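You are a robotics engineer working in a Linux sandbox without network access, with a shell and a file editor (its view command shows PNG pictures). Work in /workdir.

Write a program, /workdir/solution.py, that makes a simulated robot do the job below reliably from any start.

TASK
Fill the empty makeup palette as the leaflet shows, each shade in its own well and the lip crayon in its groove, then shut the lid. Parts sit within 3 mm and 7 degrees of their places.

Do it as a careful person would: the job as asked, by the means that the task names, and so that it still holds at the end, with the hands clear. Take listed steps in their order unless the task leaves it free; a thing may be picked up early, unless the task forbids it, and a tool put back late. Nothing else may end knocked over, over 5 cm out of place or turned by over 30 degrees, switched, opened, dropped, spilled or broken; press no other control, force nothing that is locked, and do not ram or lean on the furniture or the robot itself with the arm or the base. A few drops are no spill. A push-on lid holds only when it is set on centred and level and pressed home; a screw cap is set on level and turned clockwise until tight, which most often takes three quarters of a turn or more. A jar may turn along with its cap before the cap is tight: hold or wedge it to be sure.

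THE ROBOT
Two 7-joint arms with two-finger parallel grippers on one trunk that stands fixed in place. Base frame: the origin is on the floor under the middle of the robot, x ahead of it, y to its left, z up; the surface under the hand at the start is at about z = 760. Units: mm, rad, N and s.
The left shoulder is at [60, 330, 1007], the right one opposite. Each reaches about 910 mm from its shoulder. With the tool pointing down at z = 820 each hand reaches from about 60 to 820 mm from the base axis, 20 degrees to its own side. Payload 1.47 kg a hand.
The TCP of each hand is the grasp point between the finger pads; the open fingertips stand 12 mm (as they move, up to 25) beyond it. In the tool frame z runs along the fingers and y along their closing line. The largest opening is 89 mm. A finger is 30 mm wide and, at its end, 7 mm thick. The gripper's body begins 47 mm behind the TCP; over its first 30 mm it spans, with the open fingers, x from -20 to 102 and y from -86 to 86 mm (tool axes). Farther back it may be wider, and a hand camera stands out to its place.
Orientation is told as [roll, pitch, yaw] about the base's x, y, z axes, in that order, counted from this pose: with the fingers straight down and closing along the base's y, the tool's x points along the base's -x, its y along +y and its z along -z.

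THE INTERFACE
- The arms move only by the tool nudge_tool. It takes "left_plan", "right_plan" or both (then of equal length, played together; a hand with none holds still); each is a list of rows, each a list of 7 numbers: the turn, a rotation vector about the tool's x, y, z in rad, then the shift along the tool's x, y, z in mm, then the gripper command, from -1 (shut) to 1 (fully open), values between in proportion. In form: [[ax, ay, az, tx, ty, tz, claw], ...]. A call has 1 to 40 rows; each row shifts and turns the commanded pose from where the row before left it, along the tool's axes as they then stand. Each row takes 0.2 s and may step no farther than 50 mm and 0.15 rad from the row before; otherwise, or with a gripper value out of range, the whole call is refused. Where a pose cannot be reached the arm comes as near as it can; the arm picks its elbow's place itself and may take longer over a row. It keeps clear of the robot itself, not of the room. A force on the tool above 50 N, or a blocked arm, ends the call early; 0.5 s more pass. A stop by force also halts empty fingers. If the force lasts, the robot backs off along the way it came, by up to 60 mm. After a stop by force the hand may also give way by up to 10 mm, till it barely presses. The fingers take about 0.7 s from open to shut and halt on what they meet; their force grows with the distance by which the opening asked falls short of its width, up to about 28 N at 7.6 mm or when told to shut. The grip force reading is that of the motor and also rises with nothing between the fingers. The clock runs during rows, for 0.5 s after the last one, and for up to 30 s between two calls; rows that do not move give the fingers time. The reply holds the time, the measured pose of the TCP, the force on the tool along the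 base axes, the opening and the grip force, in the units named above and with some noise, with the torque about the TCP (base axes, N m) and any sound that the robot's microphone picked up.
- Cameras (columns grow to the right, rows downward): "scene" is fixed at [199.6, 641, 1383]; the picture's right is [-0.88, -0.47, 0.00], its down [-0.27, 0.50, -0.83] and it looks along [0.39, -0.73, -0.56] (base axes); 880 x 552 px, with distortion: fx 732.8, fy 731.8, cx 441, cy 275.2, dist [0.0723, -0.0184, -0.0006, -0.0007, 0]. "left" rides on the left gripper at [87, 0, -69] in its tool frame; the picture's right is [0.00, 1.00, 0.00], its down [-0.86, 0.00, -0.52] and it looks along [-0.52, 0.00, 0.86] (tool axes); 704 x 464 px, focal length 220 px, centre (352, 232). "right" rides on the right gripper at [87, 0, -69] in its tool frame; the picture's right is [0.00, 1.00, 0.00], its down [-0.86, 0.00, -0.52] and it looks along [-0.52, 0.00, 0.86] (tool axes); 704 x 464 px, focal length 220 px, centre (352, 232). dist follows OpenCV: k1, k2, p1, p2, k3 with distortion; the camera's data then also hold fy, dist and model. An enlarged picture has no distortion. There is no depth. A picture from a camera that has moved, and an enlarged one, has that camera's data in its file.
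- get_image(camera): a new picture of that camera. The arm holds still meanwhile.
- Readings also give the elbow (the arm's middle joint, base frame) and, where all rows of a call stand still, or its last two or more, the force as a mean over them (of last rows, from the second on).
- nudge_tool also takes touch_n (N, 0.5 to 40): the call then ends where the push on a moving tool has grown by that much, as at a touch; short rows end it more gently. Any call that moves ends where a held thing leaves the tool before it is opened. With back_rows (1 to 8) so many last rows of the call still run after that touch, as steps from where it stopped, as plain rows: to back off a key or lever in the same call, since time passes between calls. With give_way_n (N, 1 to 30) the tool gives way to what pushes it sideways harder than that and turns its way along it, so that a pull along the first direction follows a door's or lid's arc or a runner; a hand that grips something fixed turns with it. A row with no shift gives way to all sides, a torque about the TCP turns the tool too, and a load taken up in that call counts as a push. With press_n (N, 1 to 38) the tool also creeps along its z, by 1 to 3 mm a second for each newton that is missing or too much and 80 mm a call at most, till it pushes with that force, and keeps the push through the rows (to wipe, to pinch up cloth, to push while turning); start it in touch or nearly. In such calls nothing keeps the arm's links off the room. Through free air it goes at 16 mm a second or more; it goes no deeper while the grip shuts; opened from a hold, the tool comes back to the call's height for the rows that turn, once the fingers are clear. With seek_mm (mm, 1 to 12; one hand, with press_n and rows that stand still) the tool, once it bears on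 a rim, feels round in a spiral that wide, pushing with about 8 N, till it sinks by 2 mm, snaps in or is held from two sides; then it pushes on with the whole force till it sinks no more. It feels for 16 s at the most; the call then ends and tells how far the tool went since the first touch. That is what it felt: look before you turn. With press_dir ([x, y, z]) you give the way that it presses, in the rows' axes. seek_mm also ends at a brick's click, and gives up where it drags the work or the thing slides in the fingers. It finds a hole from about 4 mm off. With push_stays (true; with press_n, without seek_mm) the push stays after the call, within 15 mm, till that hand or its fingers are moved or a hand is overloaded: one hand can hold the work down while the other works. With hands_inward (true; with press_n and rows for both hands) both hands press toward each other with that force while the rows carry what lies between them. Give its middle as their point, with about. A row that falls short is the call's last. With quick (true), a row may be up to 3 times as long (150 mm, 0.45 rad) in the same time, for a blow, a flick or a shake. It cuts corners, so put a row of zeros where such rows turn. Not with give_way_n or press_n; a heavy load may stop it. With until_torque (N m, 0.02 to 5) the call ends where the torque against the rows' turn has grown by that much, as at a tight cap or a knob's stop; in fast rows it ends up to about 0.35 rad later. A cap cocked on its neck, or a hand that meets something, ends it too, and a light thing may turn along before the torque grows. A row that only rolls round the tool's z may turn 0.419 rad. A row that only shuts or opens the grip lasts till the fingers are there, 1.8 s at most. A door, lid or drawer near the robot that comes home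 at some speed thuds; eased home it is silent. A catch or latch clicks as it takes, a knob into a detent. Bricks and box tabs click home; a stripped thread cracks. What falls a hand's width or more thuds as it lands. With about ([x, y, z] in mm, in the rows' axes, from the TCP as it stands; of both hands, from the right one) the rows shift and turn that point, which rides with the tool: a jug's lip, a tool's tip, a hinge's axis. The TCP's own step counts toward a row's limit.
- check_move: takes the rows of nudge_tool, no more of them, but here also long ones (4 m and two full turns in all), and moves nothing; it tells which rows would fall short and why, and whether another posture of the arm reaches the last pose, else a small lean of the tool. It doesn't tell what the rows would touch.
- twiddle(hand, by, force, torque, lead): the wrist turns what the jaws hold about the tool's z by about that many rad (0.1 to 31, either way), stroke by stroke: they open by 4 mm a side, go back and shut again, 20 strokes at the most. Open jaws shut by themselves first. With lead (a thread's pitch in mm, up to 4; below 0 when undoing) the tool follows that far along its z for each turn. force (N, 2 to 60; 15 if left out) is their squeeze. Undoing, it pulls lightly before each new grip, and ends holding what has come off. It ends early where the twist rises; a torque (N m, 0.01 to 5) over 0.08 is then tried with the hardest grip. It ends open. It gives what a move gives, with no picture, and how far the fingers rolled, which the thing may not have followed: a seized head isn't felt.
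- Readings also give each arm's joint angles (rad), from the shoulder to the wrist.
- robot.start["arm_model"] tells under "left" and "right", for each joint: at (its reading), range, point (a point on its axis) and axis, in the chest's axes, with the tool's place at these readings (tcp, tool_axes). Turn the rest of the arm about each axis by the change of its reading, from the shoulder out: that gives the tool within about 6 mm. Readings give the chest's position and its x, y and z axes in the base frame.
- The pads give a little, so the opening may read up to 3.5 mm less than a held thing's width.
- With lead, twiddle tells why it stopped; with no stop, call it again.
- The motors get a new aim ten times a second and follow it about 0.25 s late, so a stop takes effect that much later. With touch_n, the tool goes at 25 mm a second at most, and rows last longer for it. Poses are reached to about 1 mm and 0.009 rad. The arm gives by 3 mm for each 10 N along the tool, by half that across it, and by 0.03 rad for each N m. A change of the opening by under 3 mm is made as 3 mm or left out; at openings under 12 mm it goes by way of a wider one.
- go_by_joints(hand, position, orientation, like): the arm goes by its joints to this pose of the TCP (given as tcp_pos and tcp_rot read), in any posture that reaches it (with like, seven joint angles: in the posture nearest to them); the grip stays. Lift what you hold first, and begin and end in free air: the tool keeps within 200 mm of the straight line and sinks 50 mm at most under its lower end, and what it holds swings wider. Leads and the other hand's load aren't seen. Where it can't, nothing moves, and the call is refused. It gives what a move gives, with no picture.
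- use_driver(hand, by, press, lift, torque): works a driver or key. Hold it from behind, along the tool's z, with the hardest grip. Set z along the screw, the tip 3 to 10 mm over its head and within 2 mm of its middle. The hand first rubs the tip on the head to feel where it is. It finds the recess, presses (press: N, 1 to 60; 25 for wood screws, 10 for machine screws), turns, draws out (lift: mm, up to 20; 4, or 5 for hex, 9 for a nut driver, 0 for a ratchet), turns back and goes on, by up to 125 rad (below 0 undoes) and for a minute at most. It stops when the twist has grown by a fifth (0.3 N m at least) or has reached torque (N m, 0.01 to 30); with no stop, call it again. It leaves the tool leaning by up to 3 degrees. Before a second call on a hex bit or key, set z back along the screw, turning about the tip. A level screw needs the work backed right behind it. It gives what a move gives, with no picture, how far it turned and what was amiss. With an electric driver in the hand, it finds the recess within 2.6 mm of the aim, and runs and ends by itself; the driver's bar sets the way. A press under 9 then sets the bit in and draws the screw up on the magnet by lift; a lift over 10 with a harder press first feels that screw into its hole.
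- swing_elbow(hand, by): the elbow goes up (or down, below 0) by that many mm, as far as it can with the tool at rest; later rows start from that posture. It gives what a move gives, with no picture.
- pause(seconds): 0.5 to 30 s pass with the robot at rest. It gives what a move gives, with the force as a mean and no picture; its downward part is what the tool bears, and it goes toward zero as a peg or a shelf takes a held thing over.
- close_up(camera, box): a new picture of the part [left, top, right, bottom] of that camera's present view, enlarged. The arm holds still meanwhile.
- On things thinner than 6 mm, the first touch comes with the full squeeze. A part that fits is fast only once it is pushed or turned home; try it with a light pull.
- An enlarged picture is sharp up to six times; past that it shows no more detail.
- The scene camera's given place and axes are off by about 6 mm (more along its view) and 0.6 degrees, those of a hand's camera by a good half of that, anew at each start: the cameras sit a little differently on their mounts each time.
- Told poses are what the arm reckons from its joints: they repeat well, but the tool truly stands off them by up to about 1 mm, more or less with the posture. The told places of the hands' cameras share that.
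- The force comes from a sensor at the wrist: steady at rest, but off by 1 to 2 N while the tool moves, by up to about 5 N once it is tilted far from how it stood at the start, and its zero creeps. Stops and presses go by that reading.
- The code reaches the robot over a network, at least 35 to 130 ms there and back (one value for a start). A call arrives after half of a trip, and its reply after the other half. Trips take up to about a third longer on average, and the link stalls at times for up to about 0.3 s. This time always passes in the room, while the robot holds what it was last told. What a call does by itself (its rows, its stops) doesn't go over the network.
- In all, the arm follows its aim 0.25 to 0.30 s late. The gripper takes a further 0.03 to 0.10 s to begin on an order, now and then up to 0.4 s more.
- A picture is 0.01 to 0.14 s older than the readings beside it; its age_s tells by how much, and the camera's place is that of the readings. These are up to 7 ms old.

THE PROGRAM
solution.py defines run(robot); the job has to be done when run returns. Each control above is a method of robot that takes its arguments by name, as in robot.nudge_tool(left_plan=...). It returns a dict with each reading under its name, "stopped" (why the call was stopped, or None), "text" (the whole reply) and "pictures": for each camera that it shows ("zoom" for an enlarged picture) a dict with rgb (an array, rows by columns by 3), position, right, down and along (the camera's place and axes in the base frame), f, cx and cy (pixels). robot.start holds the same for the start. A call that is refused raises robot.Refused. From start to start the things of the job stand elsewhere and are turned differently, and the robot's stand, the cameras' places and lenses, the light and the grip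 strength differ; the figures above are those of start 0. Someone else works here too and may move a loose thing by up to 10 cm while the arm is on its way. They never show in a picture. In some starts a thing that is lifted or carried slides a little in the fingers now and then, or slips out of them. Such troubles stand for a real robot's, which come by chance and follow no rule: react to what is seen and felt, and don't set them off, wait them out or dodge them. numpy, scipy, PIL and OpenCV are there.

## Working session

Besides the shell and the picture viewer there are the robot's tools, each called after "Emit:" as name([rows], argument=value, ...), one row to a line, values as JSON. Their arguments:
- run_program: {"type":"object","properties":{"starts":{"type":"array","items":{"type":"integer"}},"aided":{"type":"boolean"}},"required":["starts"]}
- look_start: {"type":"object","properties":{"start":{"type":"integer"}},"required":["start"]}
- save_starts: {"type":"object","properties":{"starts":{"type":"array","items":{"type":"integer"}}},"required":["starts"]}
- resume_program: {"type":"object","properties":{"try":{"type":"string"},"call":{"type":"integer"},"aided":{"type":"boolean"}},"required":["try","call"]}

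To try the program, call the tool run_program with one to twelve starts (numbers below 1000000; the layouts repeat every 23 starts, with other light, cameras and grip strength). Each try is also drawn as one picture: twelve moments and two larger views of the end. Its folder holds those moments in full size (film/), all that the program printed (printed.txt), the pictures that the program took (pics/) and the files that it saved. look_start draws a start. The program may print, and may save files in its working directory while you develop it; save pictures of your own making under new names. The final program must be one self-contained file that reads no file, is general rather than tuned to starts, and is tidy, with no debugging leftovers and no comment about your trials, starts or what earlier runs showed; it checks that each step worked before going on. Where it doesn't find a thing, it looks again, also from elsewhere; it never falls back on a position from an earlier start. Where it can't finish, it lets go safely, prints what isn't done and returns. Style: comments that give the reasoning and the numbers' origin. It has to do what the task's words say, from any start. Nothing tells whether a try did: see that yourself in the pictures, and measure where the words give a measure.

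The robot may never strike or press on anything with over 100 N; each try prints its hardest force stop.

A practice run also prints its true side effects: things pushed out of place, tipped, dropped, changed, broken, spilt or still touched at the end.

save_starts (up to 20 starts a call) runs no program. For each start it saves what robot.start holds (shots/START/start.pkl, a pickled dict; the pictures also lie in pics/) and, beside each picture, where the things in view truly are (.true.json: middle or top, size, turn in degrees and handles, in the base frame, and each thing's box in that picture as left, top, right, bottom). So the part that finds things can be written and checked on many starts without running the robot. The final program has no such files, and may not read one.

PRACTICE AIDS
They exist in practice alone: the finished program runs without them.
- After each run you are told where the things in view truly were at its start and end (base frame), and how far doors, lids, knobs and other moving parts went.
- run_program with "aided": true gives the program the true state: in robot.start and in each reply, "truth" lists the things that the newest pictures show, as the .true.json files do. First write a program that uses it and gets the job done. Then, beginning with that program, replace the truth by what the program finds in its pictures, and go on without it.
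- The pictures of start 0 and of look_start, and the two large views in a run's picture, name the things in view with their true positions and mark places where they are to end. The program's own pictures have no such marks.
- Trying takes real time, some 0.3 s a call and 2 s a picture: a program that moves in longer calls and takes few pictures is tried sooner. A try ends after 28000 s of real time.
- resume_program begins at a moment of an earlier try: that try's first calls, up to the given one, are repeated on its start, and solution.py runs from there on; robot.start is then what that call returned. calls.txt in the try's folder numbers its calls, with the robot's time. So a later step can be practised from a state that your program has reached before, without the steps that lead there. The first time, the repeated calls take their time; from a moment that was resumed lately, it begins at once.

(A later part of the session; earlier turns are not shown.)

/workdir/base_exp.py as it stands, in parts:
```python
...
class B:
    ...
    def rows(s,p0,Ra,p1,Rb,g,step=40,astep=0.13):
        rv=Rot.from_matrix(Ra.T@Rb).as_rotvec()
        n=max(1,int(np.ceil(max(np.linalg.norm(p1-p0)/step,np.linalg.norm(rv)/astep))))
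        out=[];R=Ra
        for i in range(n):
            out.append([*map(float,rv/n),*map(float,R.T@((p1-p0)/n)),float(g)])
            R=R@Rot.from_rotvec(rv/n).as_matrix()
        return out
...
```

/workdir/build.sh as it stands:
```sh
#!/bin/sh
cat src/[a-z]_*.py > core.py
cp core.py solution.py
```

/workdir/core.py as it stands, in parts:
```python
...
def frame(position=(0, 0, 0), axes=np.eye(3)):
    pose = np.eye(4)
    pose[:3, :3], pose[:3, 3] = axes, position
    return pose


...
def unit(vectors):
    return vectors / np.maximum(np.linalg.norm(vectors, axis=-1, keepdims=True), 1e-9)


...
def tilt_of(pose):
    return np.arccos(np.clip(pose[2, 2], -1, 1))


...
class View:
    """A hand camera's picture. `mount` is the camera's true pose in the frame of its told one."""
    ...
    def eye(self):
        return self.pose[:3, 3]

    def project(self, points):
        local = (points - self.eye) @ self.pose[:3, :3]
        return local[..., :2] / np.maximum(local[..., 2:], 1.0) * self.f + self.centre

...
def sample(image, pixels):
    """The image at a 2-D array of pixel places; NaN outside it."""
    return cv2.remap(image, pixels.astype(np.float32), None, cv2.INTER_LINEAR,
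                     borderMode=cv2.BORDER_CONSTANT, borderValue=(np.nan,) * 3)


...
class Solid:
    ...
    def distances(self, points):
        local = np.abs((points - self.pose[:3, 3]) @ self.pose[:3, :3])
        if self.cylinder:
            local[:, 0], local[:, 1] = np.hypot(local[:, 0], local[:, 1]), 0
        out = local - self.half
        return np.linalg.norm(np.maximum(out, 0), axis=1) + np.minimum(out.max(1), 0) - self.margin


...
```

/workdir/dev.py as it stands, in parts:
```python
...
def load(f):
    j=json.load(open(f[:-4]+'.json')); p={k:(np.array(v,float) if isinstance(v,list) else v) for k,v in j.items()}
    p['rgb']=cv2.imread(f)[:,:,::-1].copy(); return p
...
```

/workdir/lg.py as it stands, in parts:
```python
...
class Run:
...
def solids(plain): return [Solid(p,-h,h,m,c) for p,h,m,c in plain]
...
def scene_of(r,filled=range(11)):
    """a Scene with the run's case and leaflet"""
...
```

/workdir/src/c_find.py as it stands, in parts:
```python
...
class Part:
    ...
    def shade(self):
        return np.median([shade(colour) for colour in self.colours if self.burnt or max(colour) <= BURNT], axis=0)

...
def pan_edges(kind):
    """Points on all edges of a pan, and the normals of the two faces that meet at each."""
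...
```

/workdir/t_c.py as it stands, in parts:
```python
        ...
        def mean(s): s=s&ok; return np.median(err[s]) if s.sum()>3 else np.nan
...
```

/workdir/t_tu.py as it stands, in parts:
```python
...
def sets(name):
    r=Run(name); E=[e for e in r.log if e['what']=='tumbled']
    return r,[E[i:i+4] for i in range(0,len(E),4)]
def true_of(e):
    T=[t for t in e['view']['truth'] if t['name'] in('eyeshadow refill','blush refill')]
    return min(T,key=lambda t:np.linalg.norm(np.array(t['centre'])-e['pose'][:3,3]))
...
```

```bash
cd /workdir && cat lg.py && grep -n "TROUBLE\|^lid\|swung\|lid seen" runs/054_start73/say.txt | cut -c1-160 | tail -40; ls runs/054_start73/pics | wc -l
```

```text
"""access to the logs of a run"""
from dev import *
import core
from core import *
np.set_printoptions(suppress=True,precision=2,linewidth=200)
class Run:
    def __init__(s,prefix):
        s.dir=sorted(glob.glob('runs/'+prefix+'*'))[-1]; s.log=pickle.load(open(s.dir+'/dump.pkl','rb'))
        s.pics=sorted(glob.glob(s.dir+'/pics/*_zoom.png'),key=lambda f:int(f.split('/')[-1].split('_')[0]))
    def view(s,e): return View(load(s.pics[e['view']['index']]),e['view']['mount'])
def solids(plain): return [Solid(p,-h,h,m,c) for p,h,m,c in plain]
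def refit(r,e):
    v=r.view(e)
    if e['what']=='part': return core._fit_part(v,e['kind'],e['rough'],e['spread'],solids(e['hiding']))
    if e['what']=='case': return core._fit_case(v,e['rough'],e['filled'],e['spread'],e['reaches'],solids(e['hiding']))
def crop(im,v,pt,k,h=300,w=300):
    c=((v.project(np.asarray(pt,float))+.5)*k).astype(int); im=im[::-1,::-1]
    im=np.pad(im,((h,h),(w,w),(0,0))); return im[c[1]:c[1]+2*h,c[0]:c[0]+2*w][::-1,::-1]
def scene_of(r,filled=range(11)):
    """a Scene with the run's case and leaflet"""
    sc=Scene.__new__(Scene); sc.loose=[]; sc.seated={w:None for w in filled}; sc.lid=LID_OPEN
    e=[e for e in r.log if e['what']=='lid'][0]; sc.case=e['case']; k=e['view']['index']
    mounts={x['view']['hand']:x['view']['mount'] for x in r.log if x['view']}
    a,b=(View(load(r.pics[i]),mounts['right']) for i in (k-2,k-1))
    sc.leaflet=read_drawing(b,search_drawing(a,sc.case))[1]
    return sc
474:  lid seen 112.52 0.38
475:  lid seen 120.09 0.45
476:  lid seen 119.63 0.33
477:  lid seen 67.15 0.23
478:TROUBLE the lid isn't seen to stand open
479:  lid seen 120.09 0.75
499:TROUBLE there is no place to look from
500:  lid seen 120.32 0.78
502:TROUBLE a tumbled pan can't be reached
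503:  lid seen 112.52 0.35
504:  lid seen 120.32 0.45
505:  lid seen 119.4 0.35
506:  lid seen 66.92 0.24
507:TROUBLE the lid isn't seen to stand open
508:  lid seen 120.09 0.76
531:TROUBLE there is no place to look from
532:  lid seen 112.52 0.38
533:  lid seen 120.32 0.45
534:  lid seen 119.63 0.35
535:  lid seen 66.69 0.22
536:TROUBLE the lid isn't seen to stand open
537:  lid seen 120.09 0.77
555:TROUBLE there is no place to look from
556:  lid seen 112.52 0.38
557:  lid seen 120.32 0.45
558:  lid seen 119.4 0.32
559:  lid seen 67.38 0.24
560:TROUBLE the lid isn't seen to stand open
561:  lid seen 120.09 0.77
579:TROUBLE there is no place to look from
580:  lid seen 121.46 0.71
598:TROUBLE there is no place to look from
599:  lid seen 120.32 0.77
617:TROUBLE there is no place to look from
618:  lid seen 112.3 0.39
619:  lid seen 120.32 0.44
620:  lid seen 119.63 0.34
621:  lid seen 66.46 0.22
622:TROUBLE the lid isn't seen to stand open
623:  lid seen 120.09 0.78
3308
```

View /workdir/runs/054_start73/film/02_712s.png

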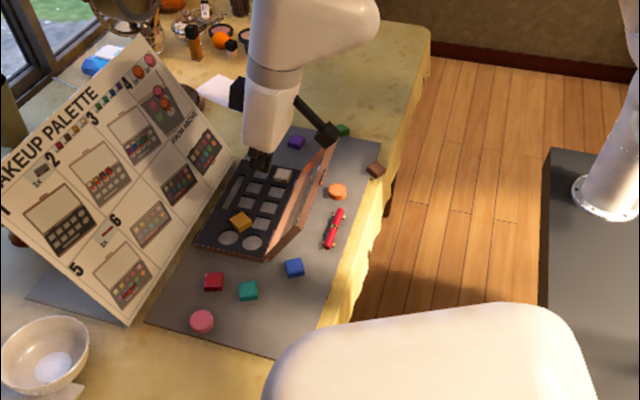

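```bash
cd /workdir && cat > t_73.py <<'EOF'
from lg import *
r=Run('054_start73')
mounts={x['view']['hand']:x['view']['mount'] for x in r.log if x['view']}
P=np.array([711.,-22.6,788.3])
out=[]
import json
for i,f in enumerate(r.pics[:330]):
    if i<95: continue
    pic=load(f)
    v=View(pic,np.eye(4))
    px=v.project(P); h,w=v.rgb.shape[:2]
    if 70<px[0]<w-70 and 70<px[1]<h-70:
        x,y=px.astype(int); c=v.rgb[y-70:y+70,x-70:x+70].astype(np.uint8).copy()
        c=cv2.resize(c,(240,240),interpolation=cv2.INTER_CUBIC)
        cv2.putText(c,str(i),(2,14),0,0.5,(255,255,0),1); out.append(c)
print(len(out))
out=out[::max(1,len(out)//24)][:24]
while len(out)%6: out.append(out[0]*0)
im=np.vstack([np.hstack(out[i:i+6]) for i in range(0,len(out),6)])
cv2.imwrite('t_73.png',im[...,::-1])
EOF
python3 t_73.py
```

```text
54
```

View /workdir/t_73.png

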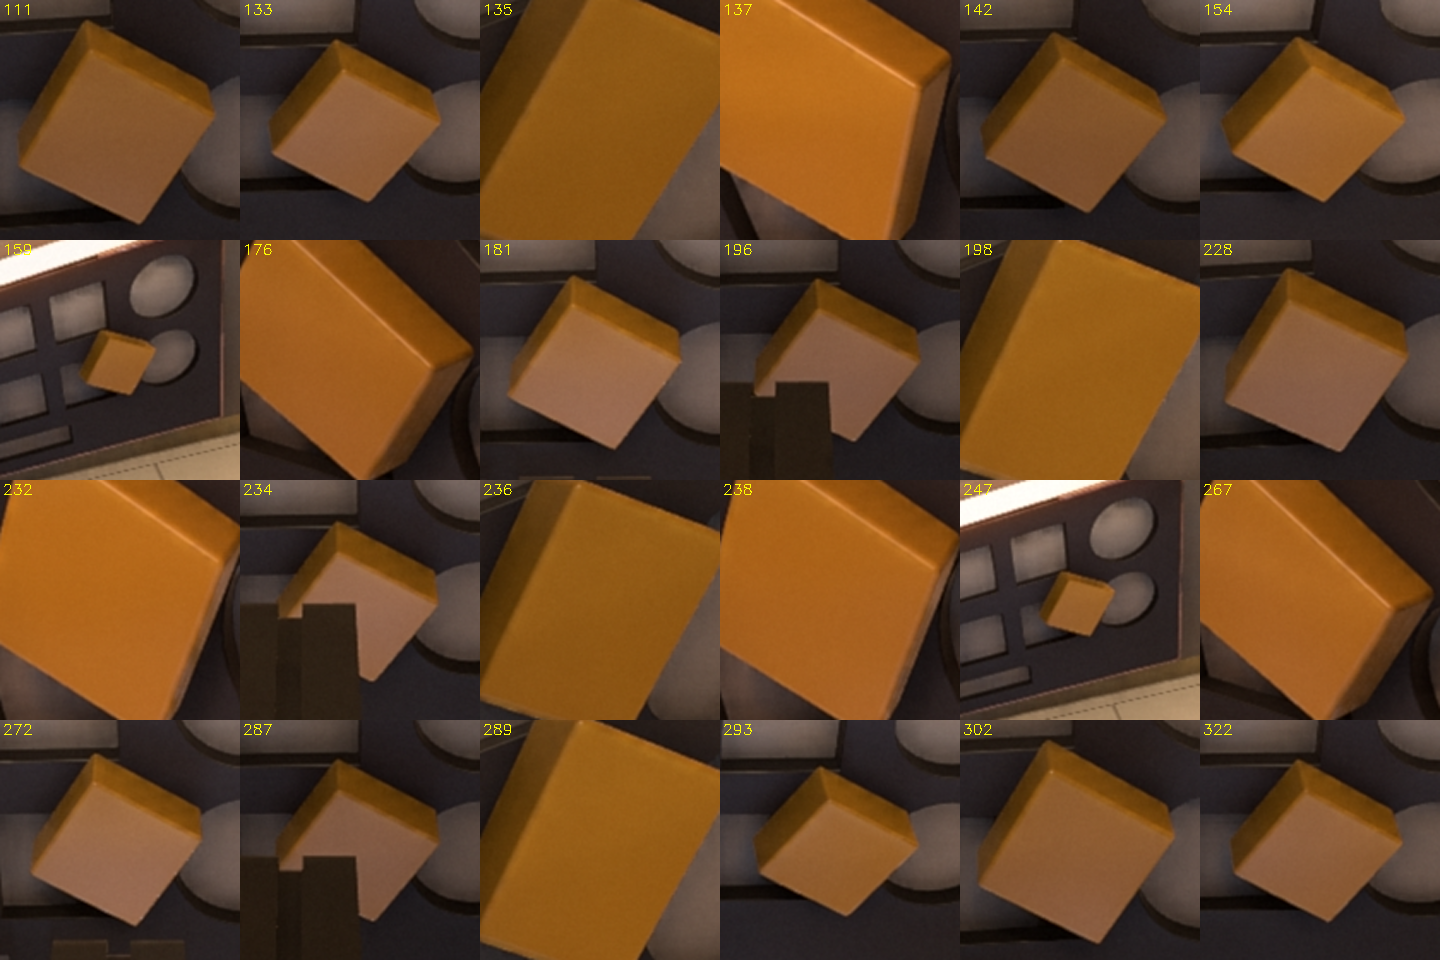

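```bash
cd /workdir && cat t_tu.py | head -60; grep -c . runs/054_start73/calls.txt; head -5 runs/054_start73/calls.txt; cat runs/054_start73/pics/$(ls runs/054_start73/pics | grep zoom.json | head -1); nproc
```

```text
from lg import *
import sys
def cut(v,p,h=75):
    im=v.rgb.astype(np.uint8); k=h/ (32*v.scale(p)); c=v.project(p)
    M=np.array([[k,0,h-k*c[0]],[0,k,h-k*c[1]]]); return cv2.warpAffine(im,M,(2*h,2*h))
def sets(name):
    r=Run(name); E=[e for e in r.log if e['what']=='tumbled']
    return r,[E[i:i+4] for i in range(0,len(E),4)]
def true_of(e):
    T=[t for t in e['view']['truth'] if t['name'] in('eyeshadow refill','blush refill')]
    return min(T,key=lambda t:np.linalg.norm(np.array(t['centre'])-e['pose'][:3,3]))
if __name__=='__main__':
    r,S=sets(sys.argv[1]); rows=[]
    for s in S:
        t=true_of(s[0]); print(s[0]['well'],s[0]['tag'],s[0]['pose'][:3,3],t['centre'],t.get('tilt'))
        rows.append(np.hstack([cut(r.view(e),np.array(t['centre'],float)) for e in s]))
    if len(rows)%2: rows.append(rows[0]*0)
    n=len(rows)//2
    cv2.imwrite('t_tu.png',np.hstack([np.vstack(rows[:n]),np.vstack(rows[n:])])[...,::-1])
10274
1 3.1 s nudge_tool
2 5.7 s nudge_tool
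3 5.8 s close_up
4 7.7 s nudge_tool
5 7.7 s close_up
{"position": [593.8, 57.5, 1051.2], "right": [0.0104, 0.9969, -0.0778], "down": [0.7468, 0.044, 0.6635], "along": [0.6648, -0.065, -0.7441], "f": 440.6, "cx": 522.0, "cy": 382.0, "age_s": 0.04}2
```

```bash
cd /workdir && cat x_gather.py | head -60; for d in runs/05[0-4]*; do python3 - "$d" <<'EOF'
import pickle,sys,os
d=sys.argv[1]
if os.path.exists(d+'/dump.pkl'):
    L=pickle.load(open(d+'/dump.pkl','rb')); print(d,len(L),sum(e['what']=='tumbled' for e in L), len(os.listdir(d+'/pics')))
EOF
done; grep -h "  tumbled" runs/054_start7[0269]/say.txt runs/054_start8*/say.txt runs/053*/say.txt | awk '{print $2}' | sort -n | uniq -c | tr '\n' ' '
```

```text
# ---- experiment: make tumbled pans and photograph them ----
def _survey(job, part, well, tag):
    place = part.pose[:3, 3]
    for offset in ((20, 0), (-70, 0), (60, 130), (60, -130)):
        view = job.overlook(place, 3.3, offset)
        if offset == (20, 0):
            near = [t for t in view.info["truth"] if "refill" in t["name"] and "case" not in t["name"]]
        LOG.append(dict(what="tumbled", view=view.info, kind=part.kind, pose=part.pose.copy(), well=well, tag=tag,
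                        shade=job.shades[well], colours=list(part.colours), case=job.case))


def _shift(job, part, target, grips=turning_grips):
    move = best_move(part.kind, part.pose, target, job.solids(without=[part]), grips)
    if move is NO_MOVE:
        raise Trouble("no move")
    arm, part.pose = job.arms[move.hand], move.source
    say("  roll", move.cost, move.hand, stance_of(move.hand, move.source @ move.grip), stance_of(move.hand, move.target @ move.grip))
    arm.opening = move.opening
    job.go(arm, above_take(holding(part.kind, part.pose, move.grip)))
    say("   joints", arm.reading("joint angles"))
    job.pick_up(part, move)
    return arm, move


def _experiment(job):
    import time
    for step in (job.find_case, job.calibrate_cameras, job.read_leaflet, job.find_lid, job.scan):
        job.persist(step)
    rng = np.random.default_rng(int(job.case[0, 3] * 100))
    allotted = job.allotted()
    drops = [(-64, -80), (-64, 0), (-64, 80), (0, 116), (0, -116), (-11, 67), (-11, -17), (-30, -85), (20, 25), (-46, 40)]
    for n, well in enumerate(rng.permutation([0, 8, 9, 2, *rng.choice([1, 3, 4, 5, 6, 7], 2, replace=False)])):
        part = allotted[well]
        try:
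            job.look_at(part)
            t = time.process_time()
            stages = job.place_to_roll(part, job.solids(without=[part]))
            say("well", well, stages[0][:3, 3], yaw_of(stages[0]), time.process_time() - t)
            if best_move(part.kind, part.pose, stages[1], job.solids(without=[part]), turning_grips) is NO_MOVE:
                arm, move = _shift(job, part, stages[0], plain_grips)
                job.set_down(arm, move.target @ move.grip)
            for tag, stage in (("edge", stages[1]), ("down", stages[2])):
                arm, move = _shift(job, part, stage)
                job.set_down(arm, move.target @ move.grip)
                say("   joints", arm.reading("joint angles"))
                _survey(job, part, well, tag)
            spot = np.add(drops[(3 * n + int(job.case[0, 3])) % 10], rng.uniform(-4, 4, 2))
            target = job.case @ level(*spot, 28, rng.uniform(0, 6)) @ frame(axes=turn(np.pi * EX))
            arm, move = _shift(job, part, target)
            job.go(arm, move.target @ move.grip)
            job.let_go(arm)
            part.pose = shifted(part.pose, -20 * EZ)
            _survey(job, part, well, "drop")
        except Trouble as trouble:
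            say("TROUBLE", trouble)
            job.empty_hands()


runs/050_start87 101 0 150
runs/051_start70 119 0 184
runs/051_start72 154 0 250
runs/051_start73 114 0 176
runs/051_start76 380 0 700
runs/051_start79 108 0 160
runs/051_start81 115 0 180
runs/051_start82 109 0 168
runs/051_start88 97 0 138
runs/052_start72 133 72 288
runs/052_start88 94 68 210
runs/053_start76 173 0 312
runs/053_start88 140 0 232
runs/054_start70 151 0 320
runs/054_start72 216 0 458
runs/054_start73 833 0 3308
runs/054_start79 192 0 352
runs/054_start81 131 0 212
runs/054_start87 139 0 226
      1 0.39       1 0.41       2 0.42       1 0.43       1 0.44       1 0.45       2 0.47       1 0.49       4 0.5       2 0.51       2 0.53       2 0.54       1 0.55       1 0.61       1 0.7       2 0.74       2 0.75       3 0.78       1 0.8 
```

```bash
cd /workdir && cat > t_tv.py <<'EOF'
from lg import *
import sys, t_tu
def fit2(views, kind, place, colours, solids):
    points, face_a, face_b = pan_edges(kind)
    images = []
    for view,colour in zip(views,colours):
        off = view.log - np.log(colour + 25)
        brighter = off.mean(-1)
        unlike = np.square((off - brighter[..., None]) / 0.3).sum(-1) + np.square(brighter / 0.5)
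        images.append(np.dstack([view.log, np.exp(-unlike)]).astype(np.float32))
    def scores(axes, middles, span):
        total = 0
        for view, image in zip(views, images):
            sight = (view.eye - middles)[:, None] @ axes - points
            a, b = ((sight * face).sum(-1, keepdims=True) for face in (face_a, face_b))
            across = span * unit(np.abs(b) * face_a + np.abs(a) * face_b)
            inner, outer = (sample(image, view.project(at @ axes.transpose(0, 2, 1) + middles[:, None]))
                            for at in (points - across, points + across))
            change, bounding = np.nan_to_num(inner - outer), (a * b)[..., 0] < 0
            step = np.minimum(np.linalg.norm(change[..., :3], axis=-1) / 0.3, 1)
            total += ((step + change[..., 3]) / 2 * bounding).sum(1) / bounding.sum(1) / len(views)
        return total*np.all([s.distances(middles)>0 for s in solids],axis=0) if solids else total
    random = np.random.default_rng(0)
    axes, middles = Rotation.random(4000, random).as_matrix(), place + random.uniform(-16, 16, (4000, 3))
    best = np.argsort(-scores(axes, middles, 5))[:40]
    for size in np.geomspace(4, 0.2, 24):
        changes = random.normal(0, size / 1.5, (800, 6)) * (np.arange(800) % 20 > 0)[:, None]
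        axes = Rotation.from_rotvec(changes[:, 3:] / 12).as_matrix() @ axes[best.repeat(20)]
        middles = middles[best.repeat(20)] + changes[:, :3]
        score = scores(axes, middles, 0.4 + size)
        best = score.reshape(40, 20).argmax(1) + np.arange(0, 800, 20)
    return score.max(), frame(middles[score.argmax()], axes[score.argmax()])
def col(v,p):
    g=np.stack(np.meshgrid(*[np.linspace(-5,5,5)]*2,[0]),-1)[:,:,0]
    return np.nanmedian(sample(v.rgb,v.project(p+g)),axis=(0,1))
def triples(r):
    mounts={x['view']['hand']:x['view']['mount'] for x in r.log if x['view']}
    info=[]
    calls=[l.split() for l in open(r.dir+'/calls.txt')]
    for f in r.pics:
        j=json.load(open(f[:-4]+'.json')); A=np.array([j['right'],j['down'],j['along']]).T
        d=A@np.array([(352-j['cx'])/j['f'],(232-j['cy'])/j['f'],1]); info.append((np.array(j['position']),d/np.linalg.norm(d),j['f']))
    out=[];i=0
    while i<len(info)-2:
        T=info[i:i+3]
        M=sum(np.eye(3)-np.outer(d,d) for _,d,_ in T); b=sum((np.eye(3)-np.outer(d,d))@e for e,d,_ in T)
        p=np.linalg.lstsq(M,b,rcond=None)[0]
        res=max(np.linalg.norm(np.cross(p-e,d)) for e,d,_ in T)
        if res<6 and all(abs(f-726)<8 for _,_,f in T) and abs(T[1][0][1]-T[2][0][1])>150 and 730<p[2]<830: out.append((i,p)); i+=3
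        else: i+=1
    return out,mounts
import json
def report(tag,views,kind,place,colour,solids):
    a=fit2(views,kind,place,[colour]*3,[]); b=fit2(views,kind,place,[colour]*3,solids)
    own=[col(v,b[1][:3,3]) for v in views]
    c=fit2(views,kind,place,own,solids)
    print(tag,place.round(),'old %.2f solid %.2f own %.2f'%(a[0],b[0],c[0]),c[1][:3,3].round(),round(np.degrees(tilt_of(c[1]))),'shade off',np.array([np.linalg.norm(shade(o)-shade(colour)) for o in own]),flush=True)
if sys.argv[1]=='false':
  for name in ('054_start73','054_start70','054_start72'):
    r=Run(name); sc=scene_of(r,()); T,mounts=triples(r); done=[]
    S=sc.solids()
    for i,p in T:
        if sum(np.linalg.norm(p-q)<15 for q in done)>=(2 if np.linalg.norm(p-[711,-22,788])<20 else 1): continue
        done.append(p)
        # the hand is the one whose mount makes the rays meet best; take by side
        vs=[View(load(f),mounts['left' if json.load(open(f[:-4]+'.json'))['position'][1]>0 else 'right']) for f in r.pics[i:i+3]]
        report(name+' %d'%i,vs,'square',p,col(vs[0],p),S)
else:
  for name in ('052_start72','052_start88'):
    r,SS=t_tu.sets(name); sc=scene_of(r,()); S=sc.solids()
    for s in SS:
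        p=np.array(t_tu.true_of(s[0])['centre'],float)+[3,-3,3]
        report(name+' '+s[0]['tag']+str(s[0]['well']),[r.view(e) for e in s[1:]],s[0]['kind'],p,col(r.view(s[0]),p),S)
EOF
./build.sh; (timeout 560 python3 t_tv.py true > t_tv_true.txt 2>&1 &); timeout 560 python3 t_tv.py false 2>&1 | cut -c1-150; cut -c1-150 t_tv_true.txt
```

```text
054_start73 86 [ 648. -180.  756.] old 0.38 solid 0.35 own 0.43 [ 644. -162.  761.] 84 shade off [0.   0.22 0.17]
054_start73 95 [641. -55. 761.] old 0.35 solid 0.35 own 0.36 [628. -62. 764.] 94 shade off [0.03 0.08 0.03]
054_start73 104 [ 645. -112.  753.] old 0.34 solid 0.35 own 0.36 [ 630. -114.  760.] 86 shade off [0.03 0.08 0.03]
054_start73 202 [642.  -6. 757.] old 0.34 solid 0.34 own 0.36 [627. -12. 761.] 85 shade off [0.02 0.06 0.02]
054_start73 243 [ 833. -178.  797.] old 0.62 solid 0.63 own 0.61 [ 823. -172.  811.] 125 shade off [0.   0.01 0.  ]
054_start73 480 [645. -93. 756.] old 0.36 solid 0.36 own 0.36 [628. -89. 769.] 94 shade off [0.02 0.09 0.03]
054_start73 681 [644. -70. 758.] old 0.37 solid 0.37 own 0.37 [628. -70. 777.] 85 shade off [0.1  0.04 0.07]
054_start70 44 [ 643. -151.  757.] old 0.39 solid 0.36 own 0.42 [ 639. -132.  768.] 95 shade off [0.02 0.45 0.22]
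054_start70 53 [647. -75. 752.] old 0.42 solid 0.41 own 0.42 [639. -86. 766.] 83 shade off [0.03 0.25 0.35]
054_start72 126 [479. 198. 775.] old 0.75 solid 0.75 own 0.75 [483. 199. 774.] 171 shade off [0. 0. 0.]
054_start72 159 [578.  69. 778.] old 0.47 solid 0.48 own 0.48 [580.  70. 790.] 93 shade off [0.05 0.24 0.22]
054_start72 162 [582.  44. 760.] old 0.35 solid 0.35 own 0.43 [594.  26. 765.] 80 shade off [0.32 0.19 0.16]
054_start72 198 [609.  47. 750.] old 0.40 solid 0.44 own 0.43 [592.  32. 765.] 91 shade off [0.17 0.02 0.06]
052_start72 edge5 [571. 226. 784.] old 0.72 solid 0.72 own 0.72 [569. 229. 781.] 89 shade off [0.02 0.02 0.09]
052_start72 down5 [570. 226. 776.] old 0.79 solid 0.79 own 0.80 [568. 228. 773.] 2 shade off [0.01 0.01 0.  ]
052_start72 drop5 [611. -59. 790.] old 0.76 solid 0.76 own 0.78 [607. -56. 787.] 1 shade off [0.01 0.01 0.02]
052_start72 edge8 [540. 103. 787.] old 0.68 solid 0.68 own 0.67 [536. 105. 784.] 90 shade off [0.07 0.01 0.04]
052_start72 down8 [542. 107. 776.] old 0.63 solid 0.63 own 0.63 [538. 110. 773.] 2 shade off [0.02 0.01 0.06]
052_start72 drop8 [611. -59. 790.] old 0.47 solid 0.47 own 0.48 [609. -56. 784.] 45 shade off [0.02 0.01 0.  ]
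052_start72 edge7 [ 562. -175.  784.] old 0.73 solid 0.73 own 0.73 [ 559. -173.  781.] 90 shade off [0.05 0.09 0.05]
052_start72 down7 [ 559. -172.  776.] old 0.72 solid 0.72 own 0.70 [ 556. -170.  773.] 1 shade off [0.09 0.03 0.04]
052_start72 drop7 [638. 158. 784.] old 0.82 solid 0.82 own 0.82 [635. 160. 781.] 25 shade off [0.01 0.02 0.02]
052_start72 edge9 [ 561. -135.  787.] old 0.76 solid 0.76 own 0.77 [ 558. -133.  784.] 89 shade off [0.   0.01 0.01]
052_start72 down9 [ 560. -133.  776.] old 0.78 solid 0.78 own 0.80 [ 557. -131.  772.] 1 shade off [0.02 0.01 0.01]
052_start72 drop9 [619.  10. 790.] old 0.80 solid 0.80 own 0.80 [615.  12. 786.] 1 shade off [0.06 0.01 0.  ]
052_start72 edge0 [531.  25. 784.] old 0.67 solid 0.67 own 0.63 [528.  28. 781.] 88 shade off [0.02 0.03 0.08]
```

```bash
cd /workdir && cat t_tv_true.txt | tail -22 | cut -c1-120; sed -i 's/^if sys.argv\[1\]==.false.:/if __name__!="__main__": pass\nelif sys.argv[1]=="false":/' t_tv.py && cat > t_tw.py <<'EOF'
from t_tv import *
r=Run('054_start73'); sc=scene_of(r,()); S=sc.solids()
mounts={x['view']['hand']:x['view']['mount'] for x in r.log if x['view']}
P=np.array([711.,-22.6,788.3])
for i in range(128,140):
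    j=json.load(open(r.pics[i][:-4]+'.json')); print(i,r.pics[i],j['position'],j['f'],j['cx'],j['cy'])
EOF
python3 t_tw.py
```

```text
052_start72 edge5 [571. 226. 784.] old 0.72 solid 0.72 own 0.72 [569. 229. 781.] 89 shade off [0.02 0.02 0.09]
052_start72 down5 [570. 226. 776.] old 0.79 solid 0.79 own 0.80 [568. 228. 773.] 2 shade off [0.01 0.01 0.  ]
052_start72 drop5 [611. -59. 790.] old 0.76 solid 0.76 own 0.78 [607. -56. 787.] 1 shade off [0.01 0.01 0.02]
052_start72 edge8 [540. 103. 787.] old 0.68 solid 0.68 own 0.67 [536. 105. 784.] 90 shade off [0.07 0.01 0.04]
052_start72 down8 [542. 107. 776.] old 0.63 solid 0.63 own 0.63 [538. 110. 773.] 2 shade off [0.02 0.01 0.06]
052_start72 drop8 [611. -59. 790.] old 0.47 solid 0.47 own 0.48 [609. -56. 784.] 45 shade off [0.02 0.01 0.  ]
052_start72 edge7 [ 562. -175.  784.] old 0.73 solid 0.73 own 0.73 [ 559. -173.  781.] 90 shade off [0.05 0.09 0.05]
052_start72 down7 [ 559. -172.  776.] old 0.72 solid 0.72 own 0.70 [ 556. -170.  773.] 1 shade off [0.09 0.03 0.04]
052_start72 drop7 [638. 158. 784.] old 0.82 solid 0.82 own 0.82 [635. 160. 781.] 25 shade off [0.01 0.02 0.02]
052_start72 edge9 [ 561. -135.  787.] old 0.76 solid 0.76 own 0.77 [ 558. -133.  784.] 89 shade off [0.   0.01 0.01]
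052_start72 down9 [ 560. -133.  776.] old 0.78 solid 0.78 own 0.80 [ 557. -131.  772.] 1 shade off [0.02 0.01 0.01]
052_start72 drop9 [619.  10. 790.] old 0.80 solid 0.80 own 0.80 [615.  12. 786.] 1 shade off [0.06 0.01 0.  ]
052_start72 edge0 [531.  25. 784.] old 0.67 solid 0.67 own 0.63 [528.  28. 781.] 88 shade off [0.02 0.03 0.08]
052_start72 down0 [530.  28. 776.] old 0.70 solid 0.70 own 0.71 [526.  30. 773.] 179 shade off [0.01 0.02 0.03]
052_start72 drop0 [601.  61. 790.] old 0.82 solid 0.82 own 0.82 [598.  63. 788.] 179 shade off [0.01 0.01 0.01]
052_start72 edge2 [ 511. -207.  784.] old 0.72 solid 0.72 own 0.68 [ 507. -204.  781.] 90 shade off [0.11 0.02 0.01]
052_start72 down2 [ 512. -205.  776.] old 0.72 solid 0.72 own 0.69 [ 508. -203.  773.] 173 shade off [0.08 0.02 0.02]
052_start72 drop2 [601.  61. 790.] old 0.76 solid 0.76 own 0.77 [598.  63. 787.] 178 shade off [0.03 0.01 0.02]
052_start88 edge0 [460. 118. 784.] old 0.69 solid 0.69 own 0.71 [457. 121. 782.] 90 shade off [0.13 0.08 0.29]
052_start88 down0 [459. 119. 776.] old 0.74 solid 0.74 own 0.74 [455. 123. 774.] 179 shade off [0.07 0.01 0.4 ]
052_start88 drop0 [ 562. -160.  790.] old 0.87 solid 0.87 own 0.86 [ 559. -156.  788.] 1 shade off [0.04 0.01 0.03]
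052_start88 edge9 [ 560. -269.  787.] old 0.75 solid 0.75 own 0.75 [ 557. -266.  785.] 91 shade off [0.01 0.04 0.02]
128 runs/054_start73/pics/431_zoom.png [503.1, -322.3, 1032.3] 728.0 399.9 278.3
129 runs/054_start73/pics/433_zoom.png [393.0, -321.7, 1033.0] 728.0 399.9 278.3
130 runs/054_start73/pics/436_zoom.png [556.9, -26.9, 1016.3] 724.6 404.6 319.2
131 runs/054_start73/pics/439_zoom.png [677.9, 113.8, 995.9] 724.9 801.2 763.5
132 runs/054_start73/pics/446_zoom.png [681.4, -130.5, 998.7] 724.9 67.3 763.5
133 runs/054_start73/pics/448_zoom.png [526.1, -79.0, 1033.1] 724.6 358.6 232.0
134 runs/054_start73/pics/451_zoom.png [638.0, 56.1, 997.5] 724.9 768.3 763.5
135 runs/054_start73/pics/454_zoom.png [648.2, -186.3, 1016.6] 724.6 29.6 763.2
136 runs/054_start73/pics/456_zoom.png [522.5, -37.9, 1033.6] 728.0 360.3 222.1
137 runs/054_start73/pics/460_zoom.png [633.8, 98.1, 997.0] 724.9 801.2 763.5
138 runs/054_start73/pics/463_zoom.png [644.4, -144.4, 1016.7] 724.9 27.9 763.5
139 runs/054_start73/pics/465_zoom.png [639.5, -406.3, 1031.9] 724.9 261.5 250.1
```

```bash
cd /workdir && cat > t_tw.py <<'EOF'
from t_tv import *
r=Run('054_start73'); sc=scene_of(r,()); S=sc.solids()
mounts={x['view']['hand']:x['view']['mount'] for x in r.log if x['view']}
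P=np.array([711.,-22.6,788.3]); rows=[]
for i in (130,133,136):
  for hands in (('right','left','right'),('left','left','right')):
    vs=[View(load(f),mounts[h]) for f,h in zip(r.pics[i:i+3],hands)]
    report('%d %s'%(i,hands[0]),vs,'square',P,col(vs[0],P),S)
  rows.append(np.hstack([cv2.resize(v.rgb.astype(np.uint8),(470,310)) for v in vs]))
cv2.imwrite('t_73.png',np.vstack(rows)[...,::-1])
EOF
python3 t_tw.py
```

```text
130 right [711. -23. 788.] old 0.33 solid 0.33 own 0.37 [714. -22. 791.] 35 shade off [0.03 0.12  nan]
130 left [711. -23. 788.] old 0.34 solid 0.34 own 0.38 [713. -20. 789.] 38 shade off [0.02 0.11 0.23]
133 right [711. -23. 788.] old 0.61 solid 0.61 own 0.76 [711. -22. 788.] 177 shade off [0.   0.11 0.13]
133 left [711. -23. 788.] old 0.53 solid 0.53 own 0.67 [711. -23. 788.] 177 shade off [0.   0.11 0.14]
136 right [711. -23. 788.] old 0.44 solid 0.44 own 0.70 [711. -22. 788.] 177 shade off [0.   0.17 0.19]
136 left [711. -23. 788.] old 0.42 solid 0.42 own 0.67 [711. -23. 787.] 176 shade off [0.   0.17 0.2 ]/workdir/t_tv.py:35: RuntimeWarning: All-NaN slice encountered
  return np.nanmedian(sample(v.rgb,v.project(p+g)),axis=(0,1))
```

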